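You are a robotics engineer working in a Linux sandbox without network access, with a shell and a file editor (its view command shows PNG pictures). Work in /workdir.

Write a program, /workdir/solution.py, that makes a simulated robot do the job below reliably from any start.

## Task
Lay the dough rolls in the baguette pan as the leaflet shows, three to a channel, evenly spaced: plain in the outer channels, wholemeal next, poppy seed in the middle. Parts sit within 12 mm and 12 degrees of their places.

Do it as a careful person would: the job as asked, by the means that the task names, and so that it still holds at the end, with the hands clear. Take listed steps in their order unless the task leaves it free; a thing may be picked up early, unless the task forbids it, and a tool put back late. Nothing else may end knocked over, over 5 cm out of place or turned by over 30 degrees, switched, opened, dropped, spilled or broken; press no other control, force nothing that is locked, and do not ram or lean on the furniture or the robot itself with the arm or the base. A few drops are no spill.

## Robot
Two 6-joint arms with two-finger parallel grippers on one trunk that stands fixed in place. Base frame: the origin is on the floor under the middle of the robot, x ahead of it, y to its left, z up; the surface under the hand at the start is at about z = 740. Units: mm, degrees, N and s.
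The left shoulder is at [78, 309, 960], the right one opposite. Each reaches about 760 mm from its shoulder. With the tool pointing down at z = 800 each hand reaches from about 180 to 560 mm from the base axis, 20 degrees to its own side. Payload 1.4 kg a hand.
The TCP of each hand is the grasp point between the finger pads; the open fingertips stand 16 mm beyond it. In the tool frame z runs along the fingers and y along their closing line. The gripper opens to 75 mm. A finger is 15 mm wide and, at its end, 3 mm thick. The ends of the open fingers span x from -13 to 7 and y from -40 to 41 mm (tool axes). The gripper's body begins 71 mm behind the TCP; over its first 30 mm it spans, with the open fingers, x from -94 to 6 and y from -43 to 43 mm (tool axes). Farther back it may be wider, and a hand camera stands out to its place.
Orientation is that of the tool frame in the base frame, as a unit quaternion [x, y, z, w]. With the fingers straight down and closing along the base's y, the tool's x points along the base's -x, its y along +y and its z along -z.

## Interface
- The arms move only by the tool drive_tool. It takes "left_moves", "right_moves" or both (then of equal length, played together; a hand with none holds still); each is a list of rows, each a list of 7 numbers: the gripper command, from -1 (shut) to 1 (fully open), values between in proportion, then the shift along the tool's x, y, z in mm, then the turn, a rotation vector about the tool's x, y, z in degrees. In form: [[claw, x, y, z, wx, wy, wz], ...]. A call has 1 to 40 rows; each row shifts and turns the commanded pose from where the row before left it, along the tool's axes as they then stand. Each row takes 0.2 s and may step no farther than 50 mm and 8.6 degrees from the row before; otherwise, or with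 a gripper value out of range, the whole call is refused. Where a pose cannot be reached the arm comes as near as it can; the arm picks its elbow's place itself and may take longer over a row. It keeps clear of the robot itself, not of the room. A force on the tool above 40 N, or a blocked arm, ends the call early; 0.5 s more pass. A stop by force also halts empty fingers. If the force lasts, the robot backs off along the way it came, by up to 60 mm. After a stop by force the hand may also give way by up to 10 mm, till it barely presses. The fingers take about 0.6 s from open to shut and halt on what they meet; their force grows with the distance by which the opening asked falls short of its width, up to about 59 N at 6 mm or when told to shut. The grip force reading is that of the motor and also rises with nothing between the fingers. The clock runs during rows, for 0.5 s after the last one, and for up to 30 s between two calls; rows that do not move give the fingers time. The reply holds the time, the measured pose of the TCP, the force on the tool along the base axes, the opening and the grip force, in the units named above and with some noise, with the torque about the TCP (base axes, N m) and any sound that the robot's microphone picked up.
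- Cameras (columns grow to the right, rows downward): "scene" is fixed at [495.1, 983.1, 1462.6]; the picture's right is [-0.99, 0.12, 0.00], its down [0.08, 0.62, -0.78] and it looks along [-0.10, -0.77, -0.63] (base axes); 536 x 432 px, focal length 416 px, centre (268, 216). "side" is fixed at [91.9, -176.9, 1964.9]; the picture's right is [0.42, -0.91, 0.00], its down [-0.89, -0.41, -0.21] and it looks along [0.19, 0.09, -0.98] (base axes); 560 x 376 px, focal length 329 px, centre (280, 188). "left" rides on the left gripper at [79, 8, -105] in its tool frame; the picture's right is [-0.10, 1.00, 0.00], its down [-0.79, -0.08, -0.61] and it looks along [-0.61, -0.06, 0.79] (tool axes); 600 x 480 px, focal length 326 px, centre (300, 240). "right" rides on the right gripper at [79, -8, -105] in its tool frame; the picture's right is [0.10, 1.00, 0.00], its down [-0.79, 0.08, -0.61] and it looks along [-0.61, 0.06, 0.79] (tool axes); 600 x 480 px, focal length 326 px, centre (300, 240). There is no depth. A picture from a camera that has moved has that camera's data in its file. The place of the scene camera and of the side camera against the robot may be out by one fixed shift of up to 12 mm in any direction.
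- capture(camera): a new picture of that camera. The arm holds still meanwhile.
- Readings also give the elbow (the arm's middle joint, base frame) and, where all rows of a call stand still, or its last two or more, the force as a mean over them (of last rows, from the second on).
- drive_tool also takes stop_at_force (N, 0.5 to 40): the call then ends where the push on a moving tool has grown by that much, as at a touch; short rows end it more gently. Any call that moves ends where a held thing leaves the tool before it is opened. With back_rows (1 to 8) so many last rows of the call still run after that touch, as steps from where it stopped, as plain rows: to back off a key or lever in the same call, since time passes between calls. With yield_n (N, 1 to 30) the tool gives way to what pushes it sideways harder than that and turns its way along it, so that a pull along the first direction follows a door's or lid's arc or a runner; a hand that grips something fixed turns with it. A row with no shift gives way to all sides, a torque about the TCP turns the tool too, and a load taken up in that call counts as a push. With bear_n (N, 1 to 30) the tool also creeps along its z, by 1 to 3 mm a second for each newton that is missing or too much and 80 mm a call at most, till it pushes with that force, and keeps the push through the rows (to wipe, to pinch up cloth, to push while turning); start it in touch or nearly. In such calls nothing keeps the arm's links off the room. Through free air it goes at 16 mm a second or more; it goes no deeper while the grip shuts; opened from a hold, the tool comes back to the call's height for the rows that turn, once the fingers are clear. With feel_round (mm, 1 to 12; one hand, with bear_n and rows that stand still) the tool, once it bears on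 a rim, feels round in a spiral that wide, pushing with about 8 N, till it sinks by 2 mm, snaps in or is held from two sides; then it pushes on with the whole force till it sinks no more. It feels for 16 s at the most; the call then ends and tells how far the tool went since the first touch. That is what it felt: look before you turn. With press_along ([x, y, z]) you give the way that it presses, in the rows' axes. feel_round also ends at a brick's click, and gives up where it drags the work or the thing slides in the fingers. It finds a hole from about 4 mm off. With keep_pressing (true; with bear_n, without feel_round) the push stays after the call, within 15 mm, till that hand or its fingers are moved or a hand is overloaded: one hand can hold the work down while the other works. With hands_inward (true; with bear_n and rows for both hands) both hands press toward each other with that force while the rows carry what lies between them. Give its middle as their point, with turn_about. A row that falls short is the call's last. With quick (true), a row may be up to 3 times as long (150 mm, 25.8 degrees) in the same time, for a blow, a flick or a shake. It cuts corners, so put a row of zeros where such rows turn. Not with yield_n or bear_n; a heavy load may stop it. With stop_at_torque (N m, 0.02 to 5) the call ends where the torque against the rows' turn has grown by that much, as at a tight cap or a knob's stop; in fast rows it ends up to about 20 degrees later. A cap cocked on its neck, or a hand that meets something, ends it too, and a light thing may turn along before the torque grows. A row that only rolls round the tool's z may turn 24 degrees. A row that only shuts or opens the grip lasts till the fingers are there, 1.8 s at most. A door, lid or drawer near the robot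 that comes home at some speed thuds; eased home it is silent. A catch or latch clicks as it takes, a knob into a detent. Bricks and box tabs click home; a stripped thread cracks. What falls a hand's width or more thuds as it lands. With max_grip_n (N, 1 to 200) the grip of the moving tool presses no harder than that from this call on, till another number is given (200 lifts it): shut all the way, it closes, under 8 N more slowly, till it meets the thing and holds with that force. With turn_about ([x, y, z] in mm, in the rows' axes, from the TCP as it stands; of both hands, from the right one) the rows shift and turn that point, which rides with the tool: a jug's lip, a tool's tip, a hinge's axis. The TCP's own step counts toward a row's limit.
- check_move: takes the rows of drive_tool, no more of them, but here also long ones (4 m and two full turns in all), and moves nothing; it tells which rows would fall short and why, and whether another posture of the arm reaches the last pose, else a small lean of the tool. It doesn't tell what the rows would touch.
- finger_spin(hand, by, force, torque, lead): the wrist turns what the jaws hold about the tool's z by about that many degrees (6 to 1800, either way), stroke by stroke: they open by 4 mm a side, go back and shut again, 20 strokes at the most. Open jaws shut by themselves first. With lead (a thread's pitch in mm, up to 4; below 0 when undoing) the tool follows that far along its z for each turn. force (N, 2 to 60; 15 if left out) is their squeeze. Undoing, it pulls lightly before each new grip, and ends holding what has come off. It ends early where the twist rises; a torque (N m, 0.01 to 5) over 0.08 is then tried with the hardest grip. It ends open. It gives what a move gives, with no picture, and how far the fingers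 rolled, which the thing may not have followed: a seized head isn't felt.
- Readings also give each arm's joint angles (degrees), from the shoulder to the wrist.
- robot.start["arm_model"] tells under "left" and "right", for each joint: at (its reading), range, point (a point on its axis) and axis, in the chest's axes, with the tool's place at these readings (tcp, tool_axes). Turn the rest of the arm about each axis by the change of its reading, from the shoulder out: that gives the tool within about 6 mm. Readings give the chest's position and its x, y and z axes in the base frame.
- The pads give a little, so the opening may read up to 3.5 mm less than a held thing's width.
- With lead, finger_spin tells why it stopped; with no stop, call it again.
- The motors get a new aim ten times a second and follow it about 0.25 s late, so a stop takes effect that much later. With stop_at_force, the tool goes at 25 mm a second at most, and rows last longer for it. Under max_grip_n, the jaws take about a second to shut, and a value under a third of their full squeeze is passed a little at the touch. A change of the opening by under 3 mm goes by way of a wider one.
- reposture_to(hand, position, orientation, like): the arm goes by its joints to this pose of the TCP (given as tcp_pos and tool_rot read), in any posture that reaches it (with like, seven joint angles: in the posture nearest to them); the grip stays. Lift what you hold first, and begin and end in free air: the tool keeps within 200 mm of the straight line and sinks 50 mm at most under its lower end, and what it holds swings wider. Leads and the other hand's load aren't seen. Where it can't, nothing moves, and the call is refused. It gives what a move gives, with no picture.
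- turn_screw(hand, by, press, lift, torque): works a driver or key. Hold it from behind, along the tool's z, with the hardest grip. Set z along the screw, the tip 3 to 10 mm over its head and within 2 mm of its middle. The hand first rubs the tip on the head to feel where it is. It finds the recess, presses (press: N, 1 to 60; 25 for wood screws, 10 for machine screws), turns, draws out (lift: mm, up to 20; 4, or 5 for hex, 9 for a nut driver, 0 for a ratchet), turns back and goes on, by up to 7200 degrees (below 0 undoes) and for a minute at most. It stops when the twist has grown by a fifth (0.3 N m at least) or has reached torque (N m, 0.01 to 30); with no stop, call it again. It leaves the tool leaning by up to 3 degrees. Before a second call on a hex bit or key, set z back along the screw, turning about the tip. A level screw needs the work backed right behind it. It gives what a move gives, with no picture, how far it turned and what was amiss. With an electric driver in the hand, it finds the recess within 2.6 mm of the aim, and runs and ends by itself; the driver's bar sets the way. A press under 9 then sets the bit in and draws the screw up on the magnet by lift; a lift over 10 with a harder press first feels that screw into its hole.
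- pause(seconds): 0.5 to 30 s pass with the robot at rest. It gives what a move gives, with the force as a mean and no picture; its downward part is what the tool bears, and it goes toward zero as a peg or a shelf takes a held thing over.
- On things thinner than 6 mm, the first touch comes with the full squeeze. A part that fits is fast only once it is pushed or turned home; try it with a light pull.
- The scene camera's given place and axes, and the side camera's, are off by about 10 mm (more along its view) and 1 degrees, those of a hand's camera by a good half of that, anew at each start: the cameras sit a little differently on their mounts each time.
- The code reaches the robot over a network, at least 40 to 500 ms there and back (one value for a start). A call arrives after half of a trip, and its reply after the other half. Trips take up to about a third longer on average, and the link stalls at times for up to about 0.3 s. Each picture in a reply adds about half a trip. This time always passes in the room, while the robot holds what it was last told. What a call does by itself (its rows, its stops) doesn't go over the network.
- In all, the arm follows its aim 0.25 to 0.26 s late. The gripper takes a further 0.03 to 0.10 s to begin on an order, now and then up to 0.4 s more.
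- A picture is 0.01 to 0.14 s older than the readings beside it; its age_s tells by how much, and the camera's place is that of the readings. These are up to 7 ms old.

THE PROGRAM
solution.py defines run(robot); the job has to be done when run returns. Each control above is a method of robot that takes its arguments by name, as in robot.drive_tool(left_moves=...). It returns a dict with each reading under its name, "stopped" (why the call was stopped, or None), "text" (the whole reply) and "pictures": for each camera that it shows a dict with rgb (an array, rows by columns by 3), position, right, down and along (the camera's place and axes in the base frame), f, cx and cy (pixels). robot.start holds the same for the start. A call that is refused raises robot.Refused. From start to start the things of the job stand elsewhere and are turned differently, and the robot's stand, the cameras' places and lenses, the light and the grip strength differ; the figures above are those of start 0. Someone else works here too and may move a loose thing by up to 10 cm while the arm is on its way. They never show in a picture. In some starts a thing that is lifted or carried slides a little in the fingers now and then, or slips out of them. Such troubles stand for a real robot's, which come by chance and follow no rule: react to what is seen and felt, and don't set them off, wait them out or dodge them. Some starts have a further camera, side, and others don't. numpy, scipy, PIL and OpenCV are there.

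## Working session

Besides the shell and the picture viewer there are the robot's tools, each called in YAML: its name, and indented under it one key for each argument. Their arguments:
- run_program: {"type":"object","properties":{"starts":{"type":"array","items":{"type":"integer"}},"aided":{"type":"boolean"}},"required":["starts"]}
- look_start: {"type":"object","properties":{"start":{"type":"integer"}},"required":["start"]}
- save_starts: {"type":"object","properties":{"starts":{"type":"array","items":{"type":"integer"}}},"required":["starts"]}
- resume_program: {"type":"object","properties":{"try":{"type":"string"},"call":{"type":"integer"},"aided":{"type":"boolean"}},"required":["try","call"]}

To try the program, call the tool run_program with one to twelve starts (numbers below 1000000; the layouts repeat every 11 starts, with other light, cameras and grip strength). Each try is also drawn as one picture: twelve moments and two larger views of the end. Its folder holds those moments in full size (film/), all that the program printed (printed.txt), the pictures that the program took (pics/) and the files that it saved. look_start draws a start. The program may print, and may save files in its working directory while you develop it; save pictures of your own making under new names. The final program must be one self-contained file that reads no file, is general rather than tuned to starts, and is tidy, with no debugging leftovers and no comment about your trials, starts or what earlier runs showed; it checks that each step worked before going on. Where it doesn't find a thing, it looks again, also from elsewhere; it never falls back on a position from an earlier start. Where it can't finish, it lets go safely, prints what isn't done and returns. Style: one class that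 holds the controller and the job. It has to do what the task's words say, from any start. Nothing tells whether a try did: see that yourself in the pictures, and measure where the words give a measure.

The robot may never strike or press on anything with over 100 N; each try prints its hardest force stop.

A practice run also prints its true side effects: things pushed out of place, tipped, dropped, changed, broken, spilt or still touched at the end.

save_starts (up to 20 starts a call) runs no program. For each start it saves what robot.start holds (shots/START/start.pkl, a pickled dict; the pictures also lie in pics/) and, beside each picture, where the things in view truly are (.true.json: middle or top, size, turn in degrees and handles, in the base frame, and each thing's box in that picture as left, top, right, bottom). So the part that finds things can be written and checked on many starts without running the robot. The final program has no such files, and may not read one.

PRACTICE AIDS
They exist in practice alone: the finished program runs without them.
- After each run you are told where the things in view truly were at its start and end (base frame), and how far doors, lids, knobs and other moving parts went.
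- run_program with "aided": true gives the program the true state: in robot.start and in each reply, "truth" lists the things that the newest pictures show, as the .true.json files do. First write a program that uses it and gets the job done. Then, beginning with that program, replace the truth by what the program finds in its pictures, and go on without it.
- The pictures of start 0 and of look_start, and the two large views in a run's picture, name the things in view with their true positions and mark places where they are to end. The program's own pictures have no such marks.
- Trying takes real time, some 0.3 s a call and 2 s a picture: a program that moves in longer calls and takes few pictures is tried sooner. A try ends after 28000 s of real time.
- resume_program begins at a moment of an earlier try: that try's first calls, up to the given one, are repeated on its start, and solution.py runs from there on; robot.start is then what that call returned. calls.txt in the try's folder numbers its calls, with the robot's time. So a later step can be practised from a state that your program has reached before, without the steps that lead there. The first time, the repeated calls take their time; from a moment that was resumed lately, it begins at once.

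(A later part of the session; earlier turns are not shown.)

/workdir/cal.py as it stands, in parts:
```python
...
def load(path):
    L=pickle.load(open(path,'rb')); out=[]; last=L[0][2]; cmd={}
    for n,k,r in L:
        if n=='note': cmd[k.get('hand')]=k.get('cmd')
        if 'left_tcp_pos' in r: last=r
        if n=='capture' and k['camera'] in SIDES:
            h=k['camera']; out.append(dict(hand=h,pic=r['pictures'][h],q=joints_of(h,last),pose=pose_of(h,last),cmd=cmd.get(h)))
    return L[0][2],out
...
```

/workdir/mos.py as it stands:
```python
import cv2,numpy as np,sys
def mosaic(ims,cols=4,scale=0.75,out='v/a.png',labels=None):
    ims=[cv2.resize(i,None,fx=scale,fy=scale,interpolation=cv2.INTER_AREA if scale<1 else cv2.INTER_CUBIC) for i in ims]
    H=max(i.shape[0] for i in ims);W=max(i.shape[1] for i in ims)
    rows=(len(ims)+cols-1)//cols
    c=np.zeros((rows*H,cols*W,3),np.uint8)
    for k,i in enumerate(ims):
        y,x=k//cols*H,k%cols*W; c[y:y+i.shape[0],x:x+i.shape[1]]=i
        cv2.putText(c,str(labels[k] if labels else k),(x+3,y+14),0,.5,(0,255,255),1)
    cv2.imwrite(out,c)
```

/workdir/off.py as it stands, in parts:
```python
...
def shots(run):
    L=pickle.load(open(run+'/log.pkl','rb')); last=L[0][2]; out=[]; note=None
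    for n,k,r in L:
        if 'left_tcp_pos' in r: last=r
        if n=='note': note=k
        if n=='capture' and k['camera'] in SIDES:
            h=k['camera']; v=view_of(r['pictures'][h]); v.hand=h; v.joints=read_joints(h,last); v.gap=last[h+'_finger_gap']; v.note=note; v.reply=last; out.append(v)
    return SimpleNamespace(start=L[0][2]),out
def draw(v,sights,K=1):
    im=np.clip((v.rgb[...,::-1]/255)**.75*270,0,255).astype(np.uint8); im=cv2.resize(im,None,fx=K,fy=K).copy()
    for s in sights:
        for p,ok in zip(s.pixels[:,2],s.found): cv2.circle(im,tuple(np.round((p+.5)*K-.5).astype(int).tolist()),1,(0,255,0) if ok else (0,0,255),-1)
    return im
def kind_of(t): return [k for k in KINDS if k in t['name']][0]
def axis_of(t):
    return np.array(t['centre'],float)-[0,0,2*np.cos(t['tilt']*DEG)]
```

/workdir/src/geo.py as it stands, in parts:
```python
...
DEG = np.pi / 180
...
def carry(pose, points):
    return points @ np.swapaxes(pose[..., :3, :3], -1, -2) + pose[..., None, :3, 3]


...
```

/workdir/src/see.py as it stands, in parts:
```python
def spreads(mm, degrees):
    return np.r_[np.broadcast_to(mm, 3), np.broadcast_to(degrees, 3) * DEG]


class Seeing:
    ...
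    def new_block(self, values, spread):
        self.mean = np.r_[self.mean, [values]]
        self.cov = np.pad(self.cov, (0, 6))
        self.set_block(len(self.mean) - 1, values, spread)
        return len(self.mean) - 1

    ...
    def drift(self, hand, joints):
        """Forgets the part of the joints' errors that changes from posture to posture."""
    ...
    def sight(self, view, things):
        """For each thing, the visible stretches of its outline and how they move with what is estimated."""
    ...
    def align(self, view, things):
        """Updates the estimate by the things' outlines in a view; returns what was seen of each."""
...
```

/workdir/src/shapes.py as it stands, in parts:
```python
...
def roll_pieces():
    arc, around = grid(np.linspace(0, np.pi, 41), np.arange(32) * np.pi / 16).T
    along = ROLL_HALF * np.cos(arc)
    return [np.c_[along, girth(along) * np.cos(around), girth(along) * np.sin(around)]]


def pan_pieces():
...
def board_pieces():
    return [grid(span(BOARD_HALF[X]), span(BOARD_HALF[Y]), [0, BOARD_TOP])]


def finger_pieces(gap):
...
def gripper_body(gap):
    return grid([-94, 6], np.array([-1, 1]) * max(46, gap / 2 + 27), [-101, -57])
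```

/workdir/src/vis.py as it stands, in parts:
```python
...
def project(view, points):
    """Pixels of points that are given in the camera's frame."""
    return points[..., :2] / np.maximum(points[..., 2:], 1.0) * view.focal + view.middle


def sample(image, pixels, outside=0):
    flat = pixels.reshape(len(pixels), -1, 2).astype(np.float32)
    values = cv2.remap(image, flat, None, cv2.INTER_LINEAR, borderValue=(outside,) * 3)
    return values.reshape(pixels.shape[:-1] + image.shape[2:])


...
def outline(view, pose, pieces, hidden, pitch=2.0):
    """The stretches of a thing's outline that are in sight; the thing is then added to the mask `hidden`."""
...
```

```bash
cd /workdir; cat src/geo.py src/vis.py src/shapes.py
```

```text
from types import SimpleNamespace

import cv2
import numpy as np
from scipy.spatial.transform import Rotation

X, Y, Z = 0, 1, 2
DEG = np.pi / 180

# The arms. Joints: swing, shoulder, elbow, wrist pitch, wrist yaw, tool roll.
SIDES = {"left": 1.0, "right": -1.0}
SHOULDER = np.array([60.0, 300.0, 960.0])
SHOULDER_OUT, UPPER_ARM, FOREARM, WRIST, TOOL = 20.0, 264.0, (-60.0, 0.0, 245.0), 74.0, (44.0, 0.0, 166.3)
JOINT_LOW = np.array([-140, -80, 20, -84, -80, -110]) * DEG
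JOINT_HIGH = np.array([140, 112, 170, 84, 80, 110]) * DEG
JOINT_PLAY = np.array([0.3, 0.9, 0.9, 1.0, 0.3, 0.7]) * DEG


def shift(x=0.0, y=0.0, z=0.0):
    """Pure translations as 4 x 4 poses; like all the geometry here it broadcasts over arrays."""
    x, y, z = np.broadcast_arrays(x, y, z)
    pose = np.zeros(x.shape + (4, 4)) + np.eye(4)
    pose[..., X, 3], pose[..., Y, 3], pose[..., Z, 3] = x, y, z
    return pose


def spin(axis, angle):
    """Pure rotations about a coordinate axis."""
    pose = np.zeros(np.shape(angle) + (4, 4)) + np.eye(4)
    i, j = (axis + 1) % 3, (axis + 2) % 3
    pose[..., i, i] = pose[..., j, j] = np.cos(angle)
    pose[..., j, i], pose[..., i, j] = np.sin(angle), -np.sin(angle)
    return pose


def pose_from(values):
    """The pose for [x, y, z, yaw, pitch, roll]."""
    x, y, z, yaw, pitch, roll = np.moveaxis(np.asarray(values, float), -1, 0)
    return shift(x, y, z) @ spin(Z, yaw) @ spin(Y, pitch) @ spin(X, roll)


def values_of(pose):
    return np.r_[pose[:3, 3], Rotation.from_matrix(pose[:3, :3]).as_euler("ZYX")]


def carry(pose, points):
    return points @ np.swapaxes(pose[..., :3, :3], -1, -2) + pose[..., None, :3, 3]


def step_between(start, end):
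    """Shift and rotation vector (degrees) from one pose to another, in the axes of the first."""
    step = np.linalg.inv(start) @ end
    return np.r_[step[:3, 3], Rotation.from_matrix(step[:3, :3]).as_rotvec(degrees=True)]


def blend(start, end, share):
    step = step_between(start, end) * share
    pose = shift(*step[:3])
    pose[:3, :3] = Rotation.from_rotvec(step[3:], degrees=True).as_matrix()
    return start @ pose


def pointing_down(yaw=0.0, lean=0.0, pitch=0.0):
    """The tool turned by yaw from straight down, then leant about its x and pitched about its y."""
    return spin(Z, yaw) @ spin(Y, np.pi) @ spin(X, lean) @ spin(Y, pitch)


def forward(hand, joints):
    q = np.moveaxis(joints, -1, 0)
    return (shift(*SHOULDER * [1, SIDES[hand], 1]) @ spin(Z, q[0]) @ shift(SHOULDER_OUT) @ spin(Y, q[1])
            @ shift(z=UPPER_ARM) @ spin(Y, q[2]) @ shift(*FOREARM) @ spin(Y, q[3]) @ shift(z=WRIST)
            @ spin(X, q[4]) @ spin(Z, q[5]) @ shift(*TOOL))


def inverse(hand, pose):
    """The joints for tool poses, NaN where the arm is too short."""
    x, y, z = np.moveaxis((pose @ shift(*-np.array(TOOL)))[..., :3, 3] - SHOULDER * [1, SIDES[hand], 1], -1, 0)
    swing = np.arctan2(y, x)
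    m = spin(Z, -swing) @ pose
    pitch = np.arctan2(m[..., 0, 2], m[..., 2, 2]) % (2 * np.pi)
    out, up = np.hypot(x, y) - SHOULDER_OUT - WRIST * np.sin(pitch), z - WRIST * np.cos(pitch)
    fore = np.linalg.norm(FOREARM)
    cosine = (out ** 2 + up ** 2 - UPPER_ARM ** 2 - fore ** 2) / (2 * UPPER_ARM * fore)
    bend = np.arccos(np.where(np.abs(cosine) < 1, cosine, np.nan))
    shoulder = np.arctan2(out, up) - np.arctan2(fore * np.sin(bend), UPPER_ARM + fore * cosine)
    elbow = bend - np.arctan2(FOREARM[X], FOREARM[Z])
    return np.stack([swing, shoulder, elbow, pitch - shoulder - elbow, -np.arcsin(np.clip(m[..., 1, 2], -1, 1)),
                     np.arctan2(m[..., 1, 0], m[..., 1, 1])], -1)


def joint_margin(joints):
    """How far the joints are from their nearest limit; negative where they are beyond it or NaN."""
    return np.nan_to_num(np.minimum(joints - JOINT_LOW, JOINT_HIGH - joints).min(-1), nan=-1.0)


def read_joints(hand, reply):
    angles, mirror = reply[hand + "_joint angles"], -SIDES[hand]
    return np.array([mirror * angles[0], angles[1], angles[3], angles[4], mirror * (angles[5] - 90),
                     mirror * angles[6]]) * DEG


def read_pose(hand, reply):
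    pose = shift(*reply[hand + "_tcp_pos"])
    pose[:3, :3] = Rotation.from_quat(reply[hand + "_tool_rot"]).as_matrix()
    return pose


def rows_along(hand, path, claw, stride=45.0):
    """Rows for drive_tool that follow a list of joint sets, straight in joint space."""
    rows = []
    for start, end in zip(path, path[1:]):
        count = 1
        while True:
            poses = forward(hand, np.linspace(start, end, count + 1))
            steps = np.array([step_between(a, b) for a, b in zip(poses, poses[1:])])
            excess = max(np.linalg.norm(steps[:, :3], axis=1).max() / stride,
                         np.linalg.norm(steps[:, 3:], axis=1).max() / 8.4)
            if excess <= 1:
                break
            count = max(count + 1, int(count * excess))
        rows += [[claw, *step] for step in steps.tolist()]
    return rows


def view_of(picture):
    """A picture made ready for measuring, with the camera's pose as the robot gives it."""
    eye = shift(*picture["position"])
    eye[:3, :3] = Rotation.from_matrix(np.array([picture[k] for k in ("right", "down", "along")]).T).as_matrix()
    return SimpleNamespace(rgb=cv2.GaussianBlur(picture["rgb"].astype(np.float32), (0, 0), 0.6), eye=eye,
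                           focal=picture["f"], middle=np.array([picture["cx"], picture["cy"]]) - 0.5)


def project(view, points):
    """Pixels of points that are given in the camera's frame."""
    return points[..., :2] / np.maximum(points[..., 2:], 1.0) * view.focal + view.middle


def sample(image, pixels, outside=0):
    flat = pixels.reshape(len(pixels), -1, 2).astype(np.float32)
    values = cv2.remap(image, flat, None, cv2.INTER_LINEAR, borderValue=(outside,) * 3)
    return values.reshape(pixels.shape[:-1] + image.shape[2:])


def hull_of(view, pose, piece):
    """The corners of a convex piece's outline, in its own frame, with their depths and pixels."""
    seen = carry(pose, piece)
    ahead = seen[:, Z] > 25
    if ahead.sum() < 3:
        return None
    pixels = project(view, seen[ahead])
    order = cv2.convexHull(pixels.astype(np.float32), returnPoints=False).ravel()
    return piece[ahead][order], seen[ahead][order, Z], pixels[order]


def paint(mask, pixels, rim=0):
    corners = np.round(pixels * 4).astype(np.int32)
    cv2.fillConvexPoly(mask, corners, 1, shift=2)
    if rim:
        cv2.polylines(mask, [corners], True, 1, 2 * rim, shift=2)


def stretches(hull, pitch=2.0, count=5):
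    """Cuts an outline into short stretches of `count` pixels each.

    Returns each stretch's middle on the thing, and the pixels and outward normals along it."""
    corners, depths, pixels = (np.concatenate([a, a[:1]]) for a in hull)
    along = np.r_[0, np.cumsum(np.linalg.norm(np.diff(pixels, axis=0), axis=1))]
    total = max(int(along[-1] / pitch / count), 3) * count
    at = (np.arange(total) + 0.5) * along[-1] / total
    table = np.c_[pixels, corners / depths[:, None], 1 / depths]
    table = np.stack([np.interp(at, along, column) for column in table.T], -1)
    tangents = np.roll(table[:, :2], -1, 0) - np.roll(table[:, :2], 1, 0)
    normals = tangents[:, ::-1] * [1, -1] / (np.linalg.norm(tangents, axis=1, keepdims=True) + 1e-9)
    points = (table[:, 2:5] / table[:, 5:])[count // 2::count]
    return points, table[:, :2].reshape(-1, count, 2), normals.reshape(-1, count, 2)


def outline(view, pose, pieces, hidden, pitch=2.0):
    """The stretches of a thing's outline that are in sight; the thing is then added to the mask `hidden`."""
    hulls = [hull for hull in (hull_of(view, pose, piece) for piece in pieces) if hull is not None]
    if not hulls:
        return np.zeros((0, 3)), np.zeros((0, 5, 2)), np.zeros((0, 5, 2))
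    for hull in hulls:
        paint(hidden, hull[2])
    points, pixels, normals = (np.concatenate(parts) for parts in zip(*(stretches(hull, pitch) for hull in hulls)))
    free = sample(hidden, np.round(pixels + 2 * normals), outside=1).max(1) == 0
    free &= np.all((pixels > 3) & (pixels < np.array(hidden.shape[::-1]) - 4), axis=(1, 2))
    for hull in hulls:
        paint(hidden, hull[2], rim=3)
    return points[free], pixels[free], normals[free]


# The things, in their own frames. A roll's x is its axis; the pan's x runs across its channels.
TABLE = 740.0
ROLL_HALF, ROLL_RADIUS, ROLL_FLAT = 80.0, 17.0, 13.0
PAN_HALF, PAN_BAR, PAN_RAIL, PAN_RIDGE, PAN_FLOOR, CHANNEL = (205.0, 301.0), 9.0, 34.0, 30.0, 6.0, 78.0
BOARD_HALF, BOARD_TOP = (245.0, 95.0), 12.0

# A finger, section by section: z in the tool frame, the two ends of its width along x, its thickness.
FINGER = np.array([[16, 3.5, -6.5, 1.2], [12, 7, -9, 2.2], [-2, 7, -21, 5], [-20, 6.5, -36, 10.2],
                   [-52, 6, -80, 24], [-71, 2, -94, 26]])


def girth(along):
    """A roll's radius at a place along its axis."""
    return ROLL_RADIUS * (1 - np.minimum(np.abs(along) / ROLL_HALF, 1) ** 2.6) ** 0.555


def grid(*axes):
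    return np.stack(np.meshgrid(*axes, indexing="ij"), -1).reshape(-1, len(axes)).astype(float)


def span(half, count=13):
    return np.linspace(-half, half, count)


def roll_pieces():
    arc, around = grid(np.linspace(0, np.pi, 41), np.arange(32) * np.pi / 16).T
    along = ROLL_HALF * np.cos(arc)
    return [np.c_[along, girth(along) * np.cos(around), girth(along) * np.sin(around)]]


def pan_pieces():
    width, length = PAN_HALF
    pieces = [grid(span(width), span(length), [0, PAN_BAR])]
    pieces += [grid([side * (width - 6), side * width], span(length - 6), [0, PAN_RAIL]) for side in (1, -1)]
    for ridge in np.arange(-1.5, 2) * CHANNEL:
        pieces.append(np.r_[grid([ridge - 2, ridge + 2], span(length - 6), [PAN_RIDGE]),
                            grid([ridge - 22, ridge + 22], span(length - 6), [PAN_BAR])])
    return pieces


def board_pieces():
    return [grid(span(BOARD_HALF[X]), span(BOARD_HALF[Y]), [0, BOARD_TOP])]


def finger_pieces(gap):
    pieces = []
    for side in (1, -1):
        rings = [np.array([[front, gap / 2, z], [front, gap / 2 + thick, z], [back, gap / 2, z],
                           [back, gap / 2 + min(thick, 2 + thick / 2), z]]) * [1, side, 1]
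                 for z, front, back, thick in FINGER]
        pieces += [np.r_[a, b] for a, b in zip(rings, rings[1:])]
    return pieces


def gripper_body(gap):
    return grid([-94, 6], np.array([-1, 1]) * max(46, gap / 2 + 27), [-101, -57])
```

```bash
cd /workdir; cat src/edge.py src/see.py; cat off.py t_b.py
```

```text
def edge_scores(view, kind, pixels, normals, reach):
    """How much each pixel step along the normals, from -reach to reach, looks like the rim of such a thing."""
    steps = np.arange(-reach - 2, reach + 3)
    strips = sample(view.rgb, pixels[:, :, None] + normals[:, :, None] * steps[:, None])
    colour = strips.mean(1)
    level = colour.mean((1, 2))[:, None] + 25

    def rise(values):
        return (values[:, 4:] + values[:, 3:-1] - values[:, 1:-3] - values[:, :-4]) / level

    light, warmth = rise(colour.mean(-1)), rise(colour[..., 0] - colour[..., 2])
    if kind == "pan":
        scores = np.maximum(warmth, 0) * 5
    elif kind == "board":
        scores = np.maximum(light + warmth / 2, 0) * 4
    elif kind == "fingers":
        scores = np.hypot(np.maximum(light, 0), np.maximum(warmth, 0)) * 4
    elif kind == "poppy":
        scores = np.maximum(warmth, 0) * 5 + np.maximum(-rise(strips.mean(-1).std(1)), 0) * 4
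    else:
        scores = np.hypot(light, warmth * 1.5) * 6
    return np.log1p(scores)


def nearest_edges(scores, expected, spread):
    """The best edge on each profile near where it is expected: its offset in pixels and its strength."""
    reach = scores.shape[1] // 2
    offsets = np.arange(1 - reach, reach)
    before, here, after = scores[:, :-2], scores[:, 1:-1], scores[:, 2:]
    weighted = here * (here >= before) * (here >= after) * np.exp(-0.5 * ((offsets - expected[:, None]) / spread) ** 2)
    rows, best = np.arange(len(scores)), weighted.argmax(1)
    before, here, after = before[rows, best], here[rows, best], after[rows, best]
    fine = np.clip((after - before) / (2 * (2 * here - before - after) + 1e-6), -0.5, 0.5)
    return offsets[best] + fine, np.where(weighted[rows, best] > 0, here, 0.0)


def likeliest_shift(scores, effects, rng):
    """Random search for the unit-normal error whose `effects` (pixels a profile) put most profiles on edges."""
    reach = scores.shape[1] // 2
    rows = np.arange(len(scores))
    _, strengths, axes = np.linalg.svd(effects, full_matrices=False)
    axes = axes[:max(int((strengths > 0.7 * np.sqrt(len(scores))).sum()), 1)]
    effects = effects @ axes.T
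    sizes = np.sqrt((effects ** 2).mean(0))
    blur = max(np.linalg.norm(sizes) / 3, 1.5)
    tries = np.r_[np.zeros((1, len(axes))), rng.normal(size=(1500, len(axes))) * 1.2]
    while True:
        soft = cv2.GaussianBlur(cv2.dilate(scores, np.ones((1, 2 * int(blur / 2) + 1))), (0, 1), blur / 2)
        soft = np.pad(soft - soft.mean(1, keepdims=True), ((0, 0), (1, 1)))
        columns = np.clip(np.round(tries @ effects.T).astype(int) + reach + 1, 0, 2 * reach + 2)
        merit = soft[rows, columns].sum(1) - 0.5 * (tries ** 2).sum(1)
        tries = tries[np.argsort(-merit)[:25]]
        if blur <= 1.5:
            return tries[0] @ axes
        tries = np.r_[tries, tries.repeat(24, 0) + rng.normal(size=(600, len(axes))) * np.minimum(blur / 2 / sizes, 0.6)]
        blur = max(blur * 0.6, 1.5)


def spreads(mm, degrees):
    return np.r_[np.broadcast_to(mm, 3), np.broadcast_to(degrees, 3) * DEG]


class Seeing:
    def __init__(self, robot):
        self.robot = robot
        self.reply = robot.start
        self.rng = np.random.default_rng(0)
        self.mean, self.cov = np.zeros((0, 6)), np.zeros((0, 0))
        self.pan, self.boards, self.rolls = None, [], []
        self.arms = {}
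        for hand in SIDES:
            joints = read_joints(hand, robot.start)
            self.arms[hand] = SimpleNamespace(
                aim=joints, gap=75.0, held=None, seen_at=joints,
                mount=np.linalg.inv(read_pose(hand, robot.start)) @ view_of(robot.start["pictures"][hand]).eye,
                blocks=[self.new_block(np.zeros(6), spread) for spread in ARM_SPREADS])

    # ---- What is known: one joint Gaussian over the arms' errors and the poses of all things, six numbers a block.

    def new_block(self, values, spread):
        self.mean = np.r_[self.mean, [values]]
        self.cov = np.pad(self.cov, (0, 6))
        self.set_block(len(self.mean) - 1, values, spread)
        return len(self.mean) - 1

    def set_block(self, block, values, spread):
        index = np.arange(6) + 6 * block
        self.mean[block] = values
        self.cov[index], self.cov[:, index] = 0, 0
        self.cov[index, index] = np.asarray(spread) ** 2

    def spread_of(self, thing):
        return np.sqrt(np.diag(self.cov)).reshape(-1, 6)[thing.block]

    def pose_of(self, thing):
        return pose_from(self.mean[thing.block])

    def joint_errors(self, hand, joints, errors=None):
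        offset, flex, drift, _ = np.moveaxis(self.mean[self.arms[hand].blocks] if errors is None else errors, -2, 0)
        return offset + flex * joint_loads(joints) + drift

    def tool(self, hand):
        """Where the tool truly is."""
        joints = read_joints(hand, self.reply)
        return forward(hand, joints + self.joint_errors(hand, joints))

    def drift(self, hand, joints):
        """Forgets the part of the joints' errors that changes from posture to posture."""
        arm = self.arms[hand]
        moved = np.abs(joints - arm.seen_at)
        keep = np.exp(-moved / (12 * DEG) - moved.max() / (90 * DEG) - 0.03)
        index = np.arange(6) + 6 * arm.blocks[2]
        self.mean[arm.blocks[2]] *= keep
        self.cov[index] *= keep[:, None]
        self.cov[:, index] *= keep
        self.cov[index, index] += ARM_SPREADS[2] ** 2 * (1 - keep ** 2)
        arm.seen_at = joints

    # ---- Measuring outlines in a hand camera's picture.

    def sight(self, view, things):
        """For each thing, the visible stretches of its outline and how they move with what is estimated."""
        arm = self.arms[view.hand]
        nudges = np.r_[np.zeros((1, 24)), np.eye(24) * 1e-4].reshape(-1, 4, 6)
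        errors = self.mean[arm.blocks] + nudges
        from_tool = np.linalg.inv(arm.mount @ pose_from(errors[:, 3]))
        from_room = from_tool @ np.linalg.inv(
            forward(view.hand, view.joints + self.joint_errors(view.hand, view.joints, errors)))
        view.eye = np.linalg.inv(from_room[0])
        hidden = np.zeros(view.rgb.shape[:2], np.uint8)
        outline(view, from_tool[0], [gripper_body(view.gap)], hidden)
        layers = {"fingers": 0, "pan": 3e3, "board": 4e3}
        sights = []
        for thing in sorted(things, key=lambda t: layers.get(t.kind, 1 if t is arm.held else np.linalg.norm(
                self.mean[t.block, :3] - view.eye[:3, 3]))):
            columns = np.add.outer(6 * np.array(arm.blocks), np.arange(6)).ravel()
            poses = from_tool
            if thing.kind != "fingers":
                own = pose_from(self.mean[thing.block] + nudges[:7, 0])
                frames = from_tool if thing is arm.held else from_room
                poses = np.r_[frames @ own[0], frames[0] @ own[1:]]
                columns = np.r_[columns, 6 * thing.block + np.arange(6)]
            if thing.kind == "pan":
                outline(view, from_room[0], [PLATFORM], hidden)
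            points, pixels, normals = outline(view, poses[0], thing.pieces, hidden, 3.0 if thing.kind in layers else 2.0)
            seen = carry(poses, points)
            near = seen[0, :, Z] < (750 if thing.kind in layers else 560)
            if near.sum() < 4:
                continue
            across = (project(view, seen[:, near]) * normals[near, 2]).sum(-1)
            effects = np.zeros((near.sum(), self.mean.size))
            effects[:, columns] = (across[1:] - across[0]).T / 1e-4
            sights.append(SimpleNamespace(thing=thing, points=points[near], pixels=pixels[near], normals=normals[near],
                                          effects=effects, pose=poses[0], depths=seen[0, near, Z]))
        return sights

    def align(self, view, things):
        """Updates the estimate by the things' outlines in a view; returns what was seen of each."""
        prior, root = self.mean.copy(), np.linalg.cholesky(self.cov)
        error, known = np.zeros(len(root)), np.eye(len(root))
        groups = [[t for t in things if t.kind == "fingers"],
                  [t for t in things if t.kind != "fingers" and t is not self.arms[view.hand].held]]
        for group in groups + [[t] for t in things if t.kind in KINDS and self.spread_of(t)[:2].max() > 2.5]:
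            sights = [s for s in self.sight(view, things) if any(s.thing is t for t in group)]
            if not sights:
                continue
            doubt = np.linalg.inv(np.linalg.cholesky(known)).T
            effects = np.concatenate([s.effects for s in sights]) @ root
            reach = int(np.clip(3.5 * np.sqrt(((effects @ doubt) ** 2).sum(1).mean()), 6, 70))
            scores = np.concatenate([edge_scores(view, s.thing.kind, s.pixels, s.normals, reach) for s in sights])
            error += doubt @ likeliest_shift(scores, effects @ doubt, self.rng)
            known += effects.T @ effects / len(effects) / 2.0 ** 2
            self.mean = prior + (root @ error).reshape(-1, 6)
        for spread in (5.0, 3.5, 2.5, 2.0, 1.5):
            sights = self.sight(view, things)
            for s in sights:
                scores = edge_scores(view, s.thing.kind, s.pixels, s.normals, int(2 * spread) + 4)
                s.misses, s.strengths = nearest_edges(scores, -self.flat_cut(view, s), spread)
                s.misses += self.flat_cut(view, s)
            effects = np.concatenate([s.effects for s in sights]) @ root
            misses = np.concatenate([s.misses for s in sights])
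            trust = np.concatenate([np.clip(s.strengths - 0.3, 0, 1) / EDGE_NOISE.get(s.thing.kind, 1.0) ** 2
                                    for s in sights])
            aims, left = misses + effects @ error, misses
            for _ in range(3):
                weights = trust / (1 + (left / (spread / 2)) ** 2) ** 2
                known = np.eye(len(root)) + effects.T @ (effects * weights[:, None])
                error = np.linalg.solve(known, effects.T @ (weights * aims))
                left = aims - effects @ error
            self.mean = prior + (root @ error).reshape(-1, 6)
        self.cov = root @ np.linalg.solve(known, root.T)
        self.cov = (self.cov + self.cov.T) / 2
        for s, part in zip(sights, np.split(left, np.cumsum([len(s.misses) for s in sights]))):
            s.misses = part
            s.found = (np.abs(part) < 1.5) & (s.strengths > 0.45)
        return sights

    def flat_cut(self, view, sight):
        return np.zeros(len(sight.points))


def joint_loads(joints):
    """The pull of gravity on each joint, about 1 with the arm stretched out level."""
    _, shoulder, elbow, wrist, yaw, roll = np.moveaxis(joints, -1, 0)
    hand = np.sin(shoulder + elbow + wrist) * np.cos(yaw)
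    fore = 0.7 * np.sin(shoulder + elbow - 0.24) + 0.3 * hand
    return np.stack([0 * yaw, 0.5 * np.sin(shoulder) + 0.5 * fore, fore, hand, np.sin(yaw), 0 * roll], -1)


KINDS = ("plain", "wholemeal", "poppy")
PLATFORM = grid([-120, 162], span(430), [833, 893])
ARM_SPREADS = [np.array([1.5, 2, 2, 2, 2, 3]) * DEG, np.array([0.01, 1, 1, 1, 0.5, 0.01]) * DEG,
               np.array([0.4, 0.4, 0.4, 0.5, 0.5, 0.8]) * DEG, spreads(6.0, 0.7)]
EDGE_NOISE = {"pan": 2.0, "board": 2.0, "fingers": 4.0, "poppy": 1.8, "plain": 1.2, "wholemeal": 1.2}
import pickle,sys,time,glob
for f in ('geo','vis','shapes','edge','see'): exec(open(f'src/{f}.py').read())
from mos import mosaic
np.set_printoptions(precision=1,suppress=True,linewidth=190)
def shots(run):
    L=pickle.load(open(run+'/log.pkl','rb')); last=L[0][2]; out=[]; note=None
    for n,k,r in L:
        if 'left_tcp_pos' in r: last=r
        if n=='note': note=k
        if n=='capture' and k['camera'] in SIDES:
            h=k['camera']; v=view_of(r['pictures'][h]); v.hand=h; v.joints=read_joints(h,last); v.gap=last[h+'_finger_gap']; v.note=note; v.reply=last; out.append(v)
    return SimpleNamespace(start=L[0][2]),out
def draw(v,sights,K=1):
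    im=np.clip((v.rgb[...,::-1]/255)**.75*270,0,255).astype(np.uint8); im=cv2.resize(im,None,fx=K,fy=K).copy()
    for s in sights:
        for p,ok in zip(s.pixels[:,2],s.found): cv2.circle(im,tuple(np.round((p+.5)*K-.5).astype(int).tolist()),1,(0,255,0) if ok else (0,0,255),-1)
    return im
def kind_of(t): return [k for k in KINDS if k in t['name']][0]
def axis_of(t):
    return np.array(t['centre'],float)-[0,0,2*np.cos(t['tilt']*DEG)]
exec(open('off.py').read())
import os
out={}
for run in sorted(glob.glob('runs/014_*')):
    robot,V=shots(run); S=Seeing(robot); T=robot.start['truth']; pan=[t for t in T if 'pan' in t['name']][0]
    things=[SimpleNamespace(kind='pan',pieces=pan_pieces(),block=S.new_block([*pan['centre'][:2],740,0,0,0],spreads([.4,.4,.1],[.1,.01,.01])))]
    for t in T:
        if 'roll' in t['name'] and t['tilt']<3: things.append(SimpleNamespace(kind=kind_of(t),pieces=roll_pieces(),block=S.new_block([*axis_of(t),t['yaw']*DEG,0,0],spreads([.5,.5,.2],[.5,.3,.01]))))
    ims=[]; t0=time.time(); log=[]
    for v in V:
        S.drift(v.hand,v.joints); f=SimpleNamespace(kind='fingers',pieces=finger_pieces(v.gap),block=0)
        s=S.align(v,things+[f]); ims.append(draw(v,s)); S.sight(v,[])
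        log.append(round(10*np.concatenate([x.found for x in s if x.thing.kind!='fingers']+[[0]]).mean()))
        v.n=sum(x.thing.kind in KINDS and x.found.sum()>15 for x in s)
    print(run,round(time.time()-t0),''.join(map(str,log)),*[S.mean[S.arms[h].blocks[3]]/spreads(1,1) for h in SIDES])
    out[run]=[(v.eye,v.n) for v in V]
    if run.endswith('t0'): mosaic(ims[:15]+ims[-1:],cols=4,scale=.66)
pickle.dump(out,open('eyes.pkl','wb'))
```

```bash
cd /workdir; cat arm.py src/log.py exp8.py mos.py
```

```text
np.set_printoptions(precision=1,suppress=True,linewidth=170)
class Arm:
    def __init__(s,robot):
        s.r=robot; s.last=robot.start; s.cmd={h:read_joints(h,robot.start) for h in SIDES}; s.gap={h:75 for h in SIDES}
    def go(s,h,qs,gap=None,rest=2,**kw):
        if gap is not None: s.gap[h]=gap
        claw=s.gap[h]/37.5-1; q0=now=read_joints(h,s.last); path=[s.cmd[h]]
        for q in qs:
            path.append(q+JOINT_PLAY*np.clip((q-now)/(.3*DEG),-1,1)); now=q
        rows=rows_along(h,path,claw)+[[claw,0,0,0,0,0,0]]*rest; s.cmd[h]=path[-1]
        for i in range(0,len(rows),40): s.last=s.r.drive_tool(**{h+'_moves':rows[i:i+40]},**kw)
        s.r.note(hand=h,cmd=s.cmd[h],goal=now,prev=q0,path=path)
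        if s.last['stopped'] or 'out of reach' in s.last['text']:
            s.cmd[h]=read_joints(h,s.last); print(h,s.last['stopped'],[l for l in s.last['text'].split('\n') if 'reach' in l][:1])
    def to(s,h,T,**kw):
        q=inverse(h,T)
        if joint_margin(q)<0: print('no ik',h,T[:3,3],q/DEG); return False
        s.go(h,[q],**kw); return True

import pickle as _pickle, time as _time
class Logged:
    def __init__(self, robot):
        self._r = robot; self.Refused = robot.Refused; self.start = robot.start; self.log = [('start', {}, robot.start)]
    def __getattr__(self, name):
        def call(**kw):
            r = getattr(self._r, name)(**kw); self.log.append((name, kw, r)); return r
        return call
    def note(self, **kw): self.log.append(('note', kw, {}))
    def save(self): _pickle.dump(self.log, open('log.pkl', 'wb'))
def station(h,swing,reach,z,tilt,roll):
    sg=SIDES[h]
    return shift(60,300*sg,z)@spin(Z,swing*sg*DEG)@shift(reach)@spin(Y,np.pi-tilt*DEG)@spin(Z,roll*sg*DEG)@shift(44)
def views(h,px,py):
    sg=SIDES[h]
    P=lambda x,y,z,yaw,lean=0:shift(x,y,z)@spin(Y,-lean*DEG)@pointing_down(yaw*sg*DEG)
    S=lambda *a:station(h,*a)
    return [(S(20,330,1020,8,100),75),(S(5,310,1030,8,0),0),(S(0,370,1020,12,-85),40),(S(25,400,1000,12,-60),75),
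      (S(15,530,990,30,-75),75),(S(15,560,930,30,100),75),(S(15,500,980,15,10),75),(S(-22,400,1000,12,-105),75),(S(-20,450,980,15,60),75),
      (P(px,py+440*sg,860,88),55),(P(px-80,py+440*sg,830,88),55),(P(px+80,py+440*sg,850,88,10),55),
      (P(px+78,py+190*sg,850,88),33),(P(px-78,py+190*sg,820,-88),33),(P(px,py,850,-90,15),33)]
def run(robot):
    robot=Logged(robot); A=Arm(robot)
    pan=np.array([t for t in robot.start['truth'] if 'pan' in t['name']][0]['centre'],float)
    park=lambda sg:np.array([55*sg,-10,95,80,0,0])*DEG
    try:
        for h,sg in SIDES.items(): A.go(h,[park(sg)])
        for h,sg in SIDES.items():
            for T,g in views(h,*pan[:2]):
                if joint_margin(inverse(h,T))>0 and A.to(h,T,gap=g,rest=2): robot.capture(camera=h)
            A.go(h,[park(sg)])
        robot.capture(camera='scene')
    finally: robot.save()
import cv2,numpy as np,sys
def mosaic(ims,cols=4,scale=0.75,out='v/a.png',labels=None):
    ims=[cv2.resize(i,None,fx=scale,fy=scale,interpolation=cv2.INTER_AREA if scale<1 else cv2.INTER_CUBIC) for i in ims]
    H=max(i.shape[0] for i in ims);W=max(i.shape[1] for i in ims)
    rows=(len(ims)+cols-1)//cols
    c=np.zeros((rows*H,cols*W,3),np.uint8)
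    for k,i in enumerate(ims):
        y,x=k//cols*H,k%cols*W; c[y:y+i.shape[0],x:x+i.shape[1]]=i
        cv2.putText(c,str(labels[k] if labels else k),(x+3,y+14),0,.5,(0,255,255),1)
    cv2.imwrite(out,c)
```

View /workdir/start0/pics/000_scene.png

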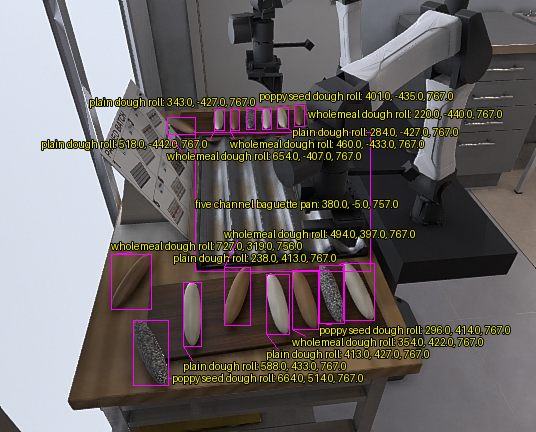

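```bash
cd /workdir; cat > t_c.py <<'E'
exec(open('off.py').read())
robot,V=shots('runs/014_start1')
mosaic([np.clip(v.rgb[...,::-1],0,255).astype(np.uint8) for v in V[:9]],cols=3,scale=.8)
print([ (t['name'],t.get('centre'),t.get('size'),t.get('yaw')) for t in robot.start['truth'] if 'roll' not in t['name']])
print(robot.start['truth'][3])
E
python t_c.py
```

```text
[('five channel baguette pan', [429.0, 85.0, 757.0], [602.0, 410.0, 34.0], -90.0)]
{'name': 'wholemeal dough roll', 'centre': [394.0, 553.0, 767.0], 'size': [160.0, 34.0, 30.0], 'yaw': -94.0, 'tilt': 1, 'foot_top_z': [752.0, 782.0]}
```

View /workdir/v/a.png

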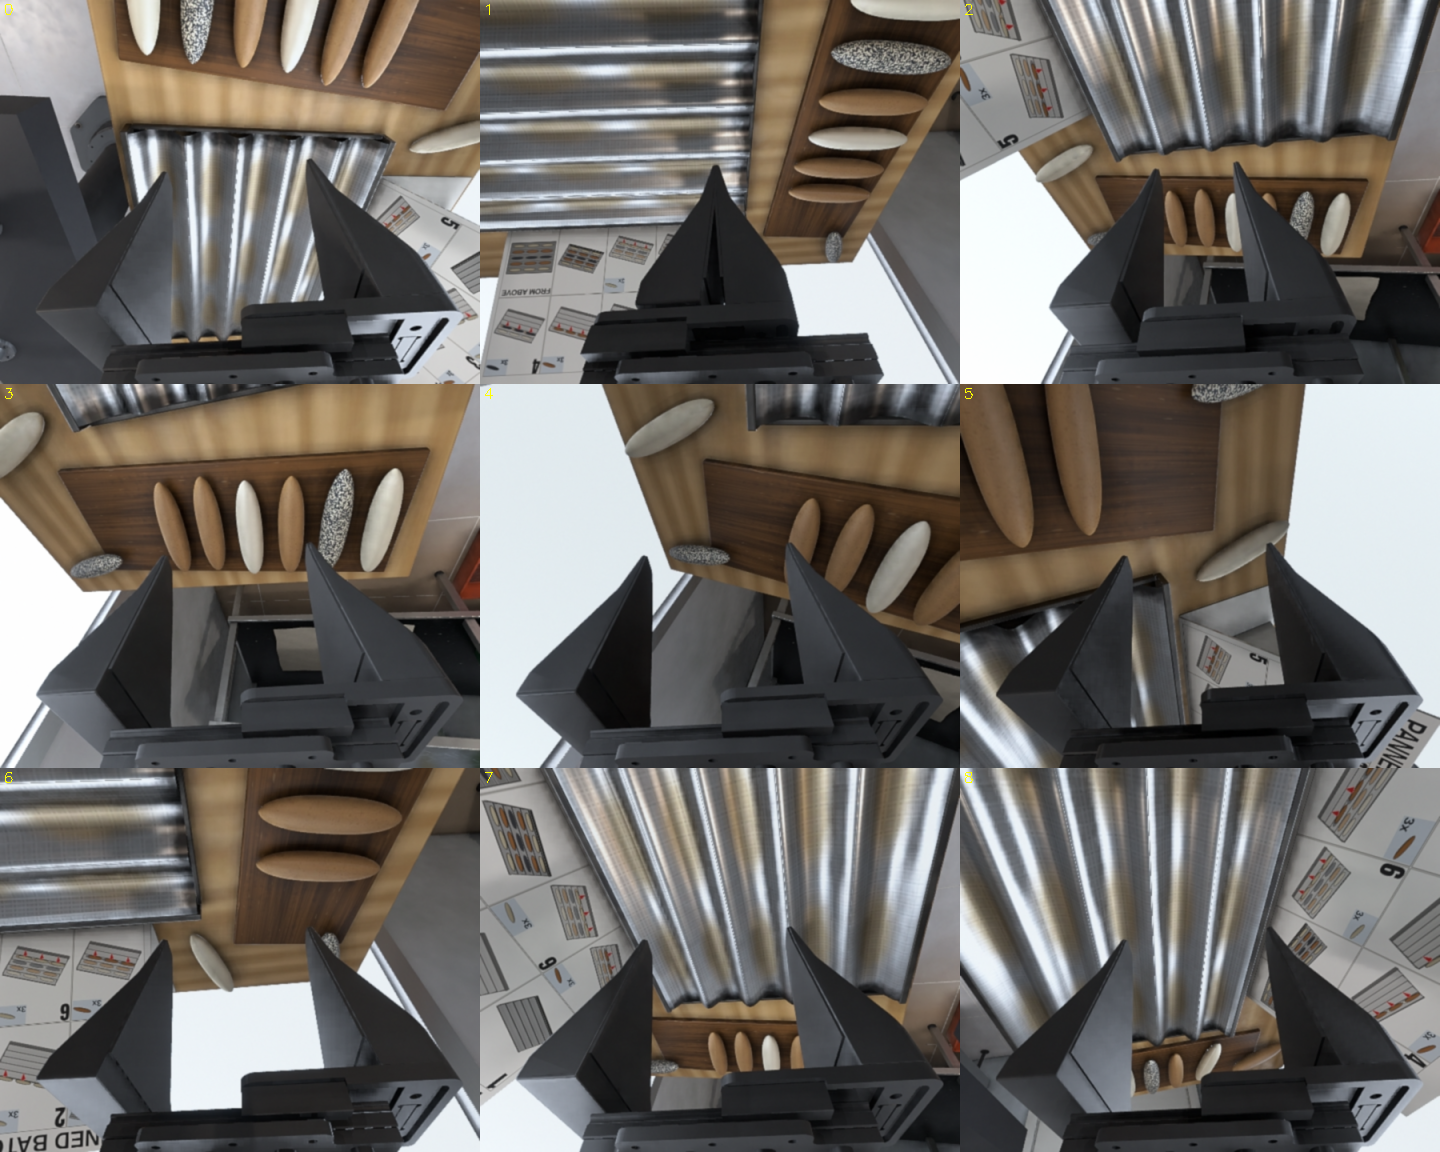

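```bash
cd /workdir; cat > t_c.py <<'E'
exec(open('off.py').read())
eyes=pickle.load(open('eyes.pkl','rb'))
def top(v,z,xs,ys):
    P=np.stack(np.broadcast_arrays(xs[:,None],ys[None,:],z),-1).astype(float)
    seen=carry(np.linalg.inv(v.eye),P.reshape(-1,3)).reshape(P.shape)
    px=project(v,seen); hid=np.zeros(v.rgb.shape[:2],np.uint8)
    inv=np.linalg.inv(v.mount)
    outline(v,inv,[gripper_body(v.gap)],hid); outline(v,inv,finger_pieces(v.gap),hid); hid=cv2.dilate(hid,np.ones((25,25)))
    ok=(sample(hid,px,1)==0)&(seen[...,2]>30)
    w=ok/np.linalg.norm(seen,axis=-1)**2*(v.eye[2,3]-z)/np.linalg.norm(seen,axis=-1)
    return sample(v.rgb,px),w
ims=[]
for run in sorted(glob.glob('runs/014_*'))[:6]:
    robot,V=shots(run); S=Seeing(robot); pan=[t for t in robot.start['truth'] if 'pan' in t['name']][0]['centre']
    xs=pan[0]+np.arange(450,-300,-2.); ys=pan[1]+np.arange(620,-620,-2.)
    acc=0;ws=1e-30
    for v,(e,n) in zip(V,eyes[run]):
        if n<2: continue
        v.eye=e; v.mount=S.arms[v.hand].mount
        im,w=top(v,752.,xs,ys); w=(w*1e5)**3; acc=acc+im*w[...,None]; ws=ws+w
    im=np.clip(acc/ws[...,None]*1.3,0,255).astype(np.uint8)[...,::-1].copy()
    for x in range(-300,450,100): cv2.line(im,(0,(450-x)//2),(620,(450-x)//2),(0,255,0) if x else (0,0,255),1)
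    for y in (-540,-340,340,540): cv2.line(im,((620-y)//2,0),((620-y)//2,400),(255,255,0),1)
    ims.append(im); print(run,pan)
mosaic(ims,cols=2,scale=1.1)
E
python t_c.py
```

```text
runs/014_start0 [380.0, -5.0, 757.0]
runs/014_start1 [429.0, 85.0, 757.0]
runs/014_start10 [430.0, -55.0, 757.0]
runs/014_start2 [380.0, 45.0, 757.0]
runs/014_start3 [330.0, 45.0, 757.0]
runs/014_start5 [380.0, -5.0, 757.0]
```

View /workdir/v/a.png

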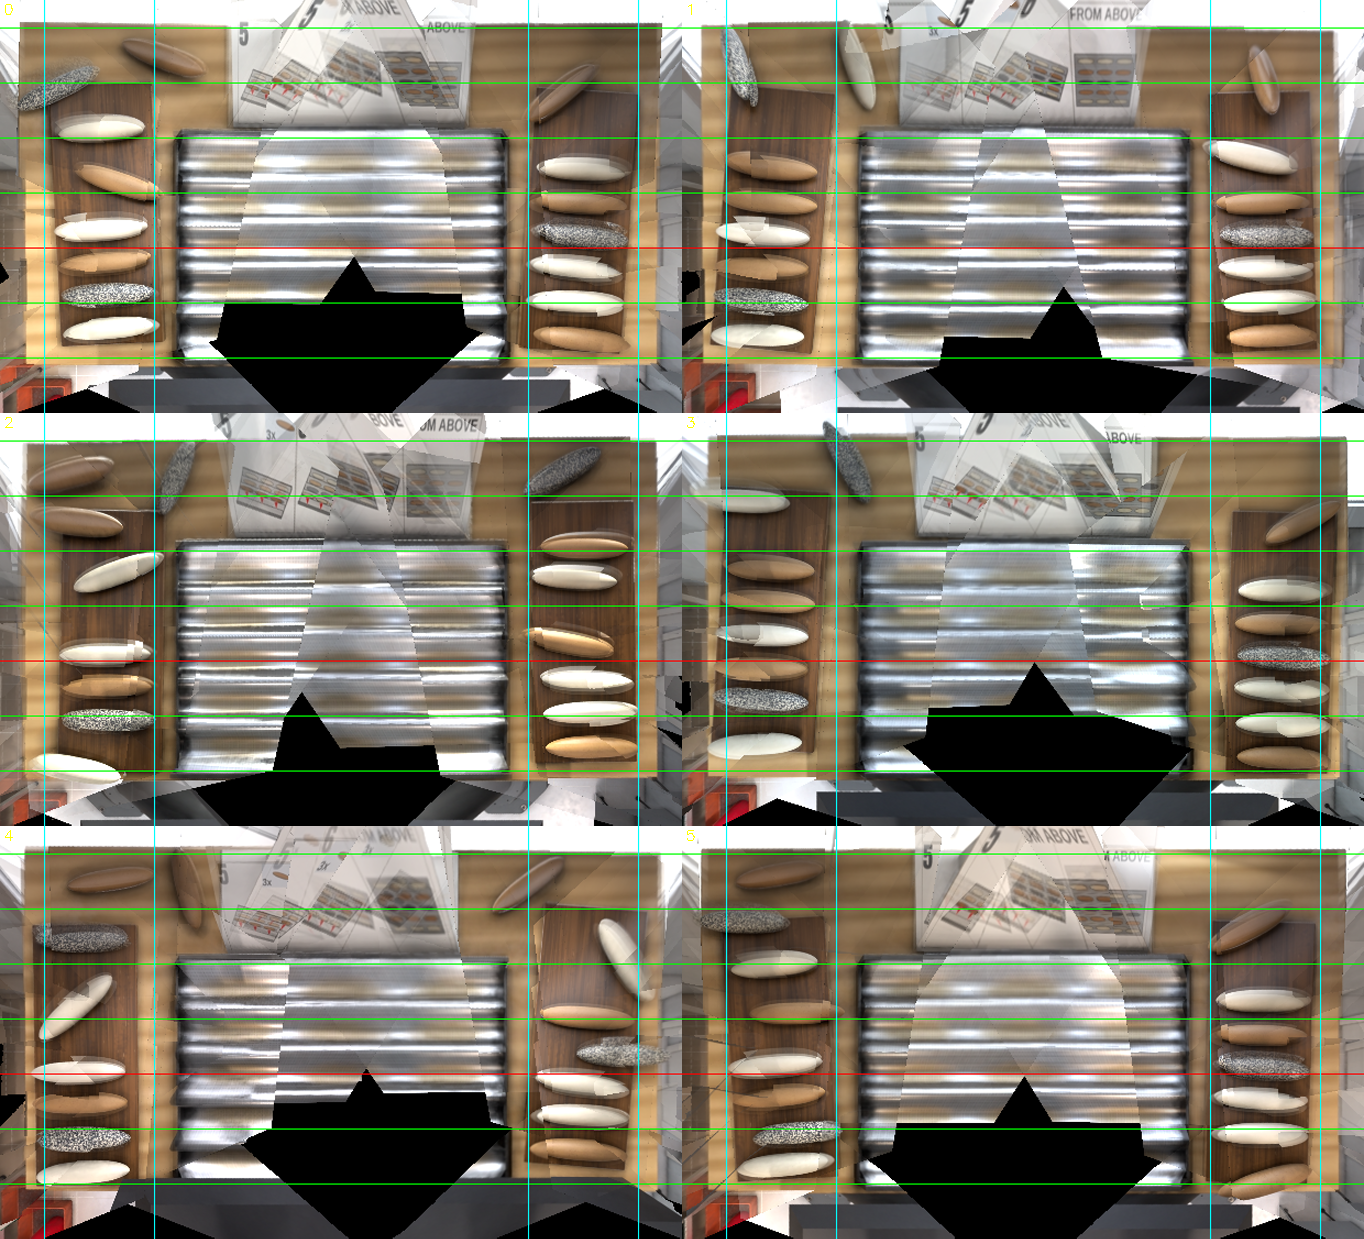

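```bash
cd /workdir; cat > t_b.py <<'E'
exec(open('off.py').read())
BOARD_HALF=(235.,90.)
res={}
out={}
for run in sorted(glob.glob('runs/014_*')):
    robot,V=shots(run); S=Seeing(robot); T=robot.start['truth']; pan=[t for t in T if 'pan' in t['name']][0]; px,py=pan['centre'][:2]
    things=[SimpleNamespace(kind='pan',pieces=pan_pieces(),block=S.new_block([px,py,740,0,0,0],spreads([.4,.4,.1],[.1,.01,.01])))]
    things+=[SimpleNamespace(kind='board',pieces=board_pieces(),block=S.new_block([px+50,py+440*s,740,0,0,0],spreads([12,12,.1],[2.5,.01,.01]))) for s in (1,-1)]
    for t in T:
        if 'roll' in t['name'] and t['tilt']<3: things.append(SimpleNamespace(kind=kind_of(t),pieces=roll_pieces(),block=S.new_block([*axis_of(t),t['yaw']*DEG,0,0],spreads([.5,.5,.2],[.5,.3,.01]))))
    ims=[]; log=[]
    for v in V:
        S.drift(v.hand,v.joints); f=SimpleNamespace(kind='fingers',pieces=finger_pieces(v.gap),block=0)
        s=S.align(v,things+[f]); ims.append(draw(v,s)); S.sight(v,[])
        v.n=sum(x.thing.kind in KINDS and x.found.sum()>15 for x in s)
        if v.n>=2:
          for x in s:
            if x.thing.kind in('board','pan'):
                H=BOARD_HALF if x.thing.kind=='board' else PAN_HALF
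                for p,m,d,st in zip(x.points,x.misses,x.depths,x.strengths):
                    ax=0 if abs(p[0])/H[0]>abs(p[1])/H[1] else 1
                    res.setdefault((x.thing.kind,'xy'[ax]+('+' if p[0]>0 else '-')*(ax==0),int(round(p[2]/3)*3)),[]).append((m*d/v.focal,st))
    print(run,*[(S.mean[t.block]-[px,py,740,0,0,0])[[0,1,3]]*[1,1,57.3] for t in things[1:3]])
    out[run]=[(v.eye,v.n) for v in V]
    if run.endswith('t1'): mosaic(ims[:12],cols=3,scale=.8)
for k in sorted(res):
    a=np.array(res[k]); g=a[:,1]>.45
    if len(a)>40: print(k,len(a),round(g.mean(),2),np.percentile(a[g,0],[25,50,75]))
pickle.dump(out,open('eyes.pkl','wb'))
E
python t_b.py
```

```text
runs/014_start0 [ 59.3 436.    2.6] [  47.2 -427.7   -3.6]
runs/014_start1 [ 52.7 454.1  -5. ] [  46.5 -439.     1.7]
runs/014_start10 [ 37.9 433.1  -0.9] [  51.2 -437.9    0.7]
runs/014_start2 [ 51.6 459.6  -3.5] [  43.8 -441.5   -0.6]
runs/014_start3 [ 51.6 462.    0.7] [  66.1 -444.2   -2.2]
runs/014_start5 [ 45.3 448.8   0.4] [  39.3 -440.1   -0.6]
runs/014_start6 [ 48.9 449.3  -1.3] [  48.1 -437.1    0.4]
runs/014_start8 [ 51.5 433.6  -2.1] [  50.2 -463.5   -0.4]
runs/014_start9 [ 35.  441.7   0.1] [  48.2 -439.1   -0.5]
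('board', 'x+', 12) 847 0.76 [-0.1  1.   2.5]
('board', 'x-', 12) 555 0.74 [-0.4  0.1  1.2]
('board', 'y', 0) 1562 0.81 [-0.1  0.3  1.1]
('board', 'y', 12) 2709 0.66 [-1.3  0.   2.4]
('pan', 'x+', 33) 751 0.72 [-2.5 -1.  -0.2]
('pan', 'x-', 33) 91 0.92 [-2.7 -2.  -1. ]
('pan', 'y', 0) 694 1.0 [-0.2  0.1  0.4]
('pan', 'y', 9) 562 1.0 [0.1 0.3 0.7]
```

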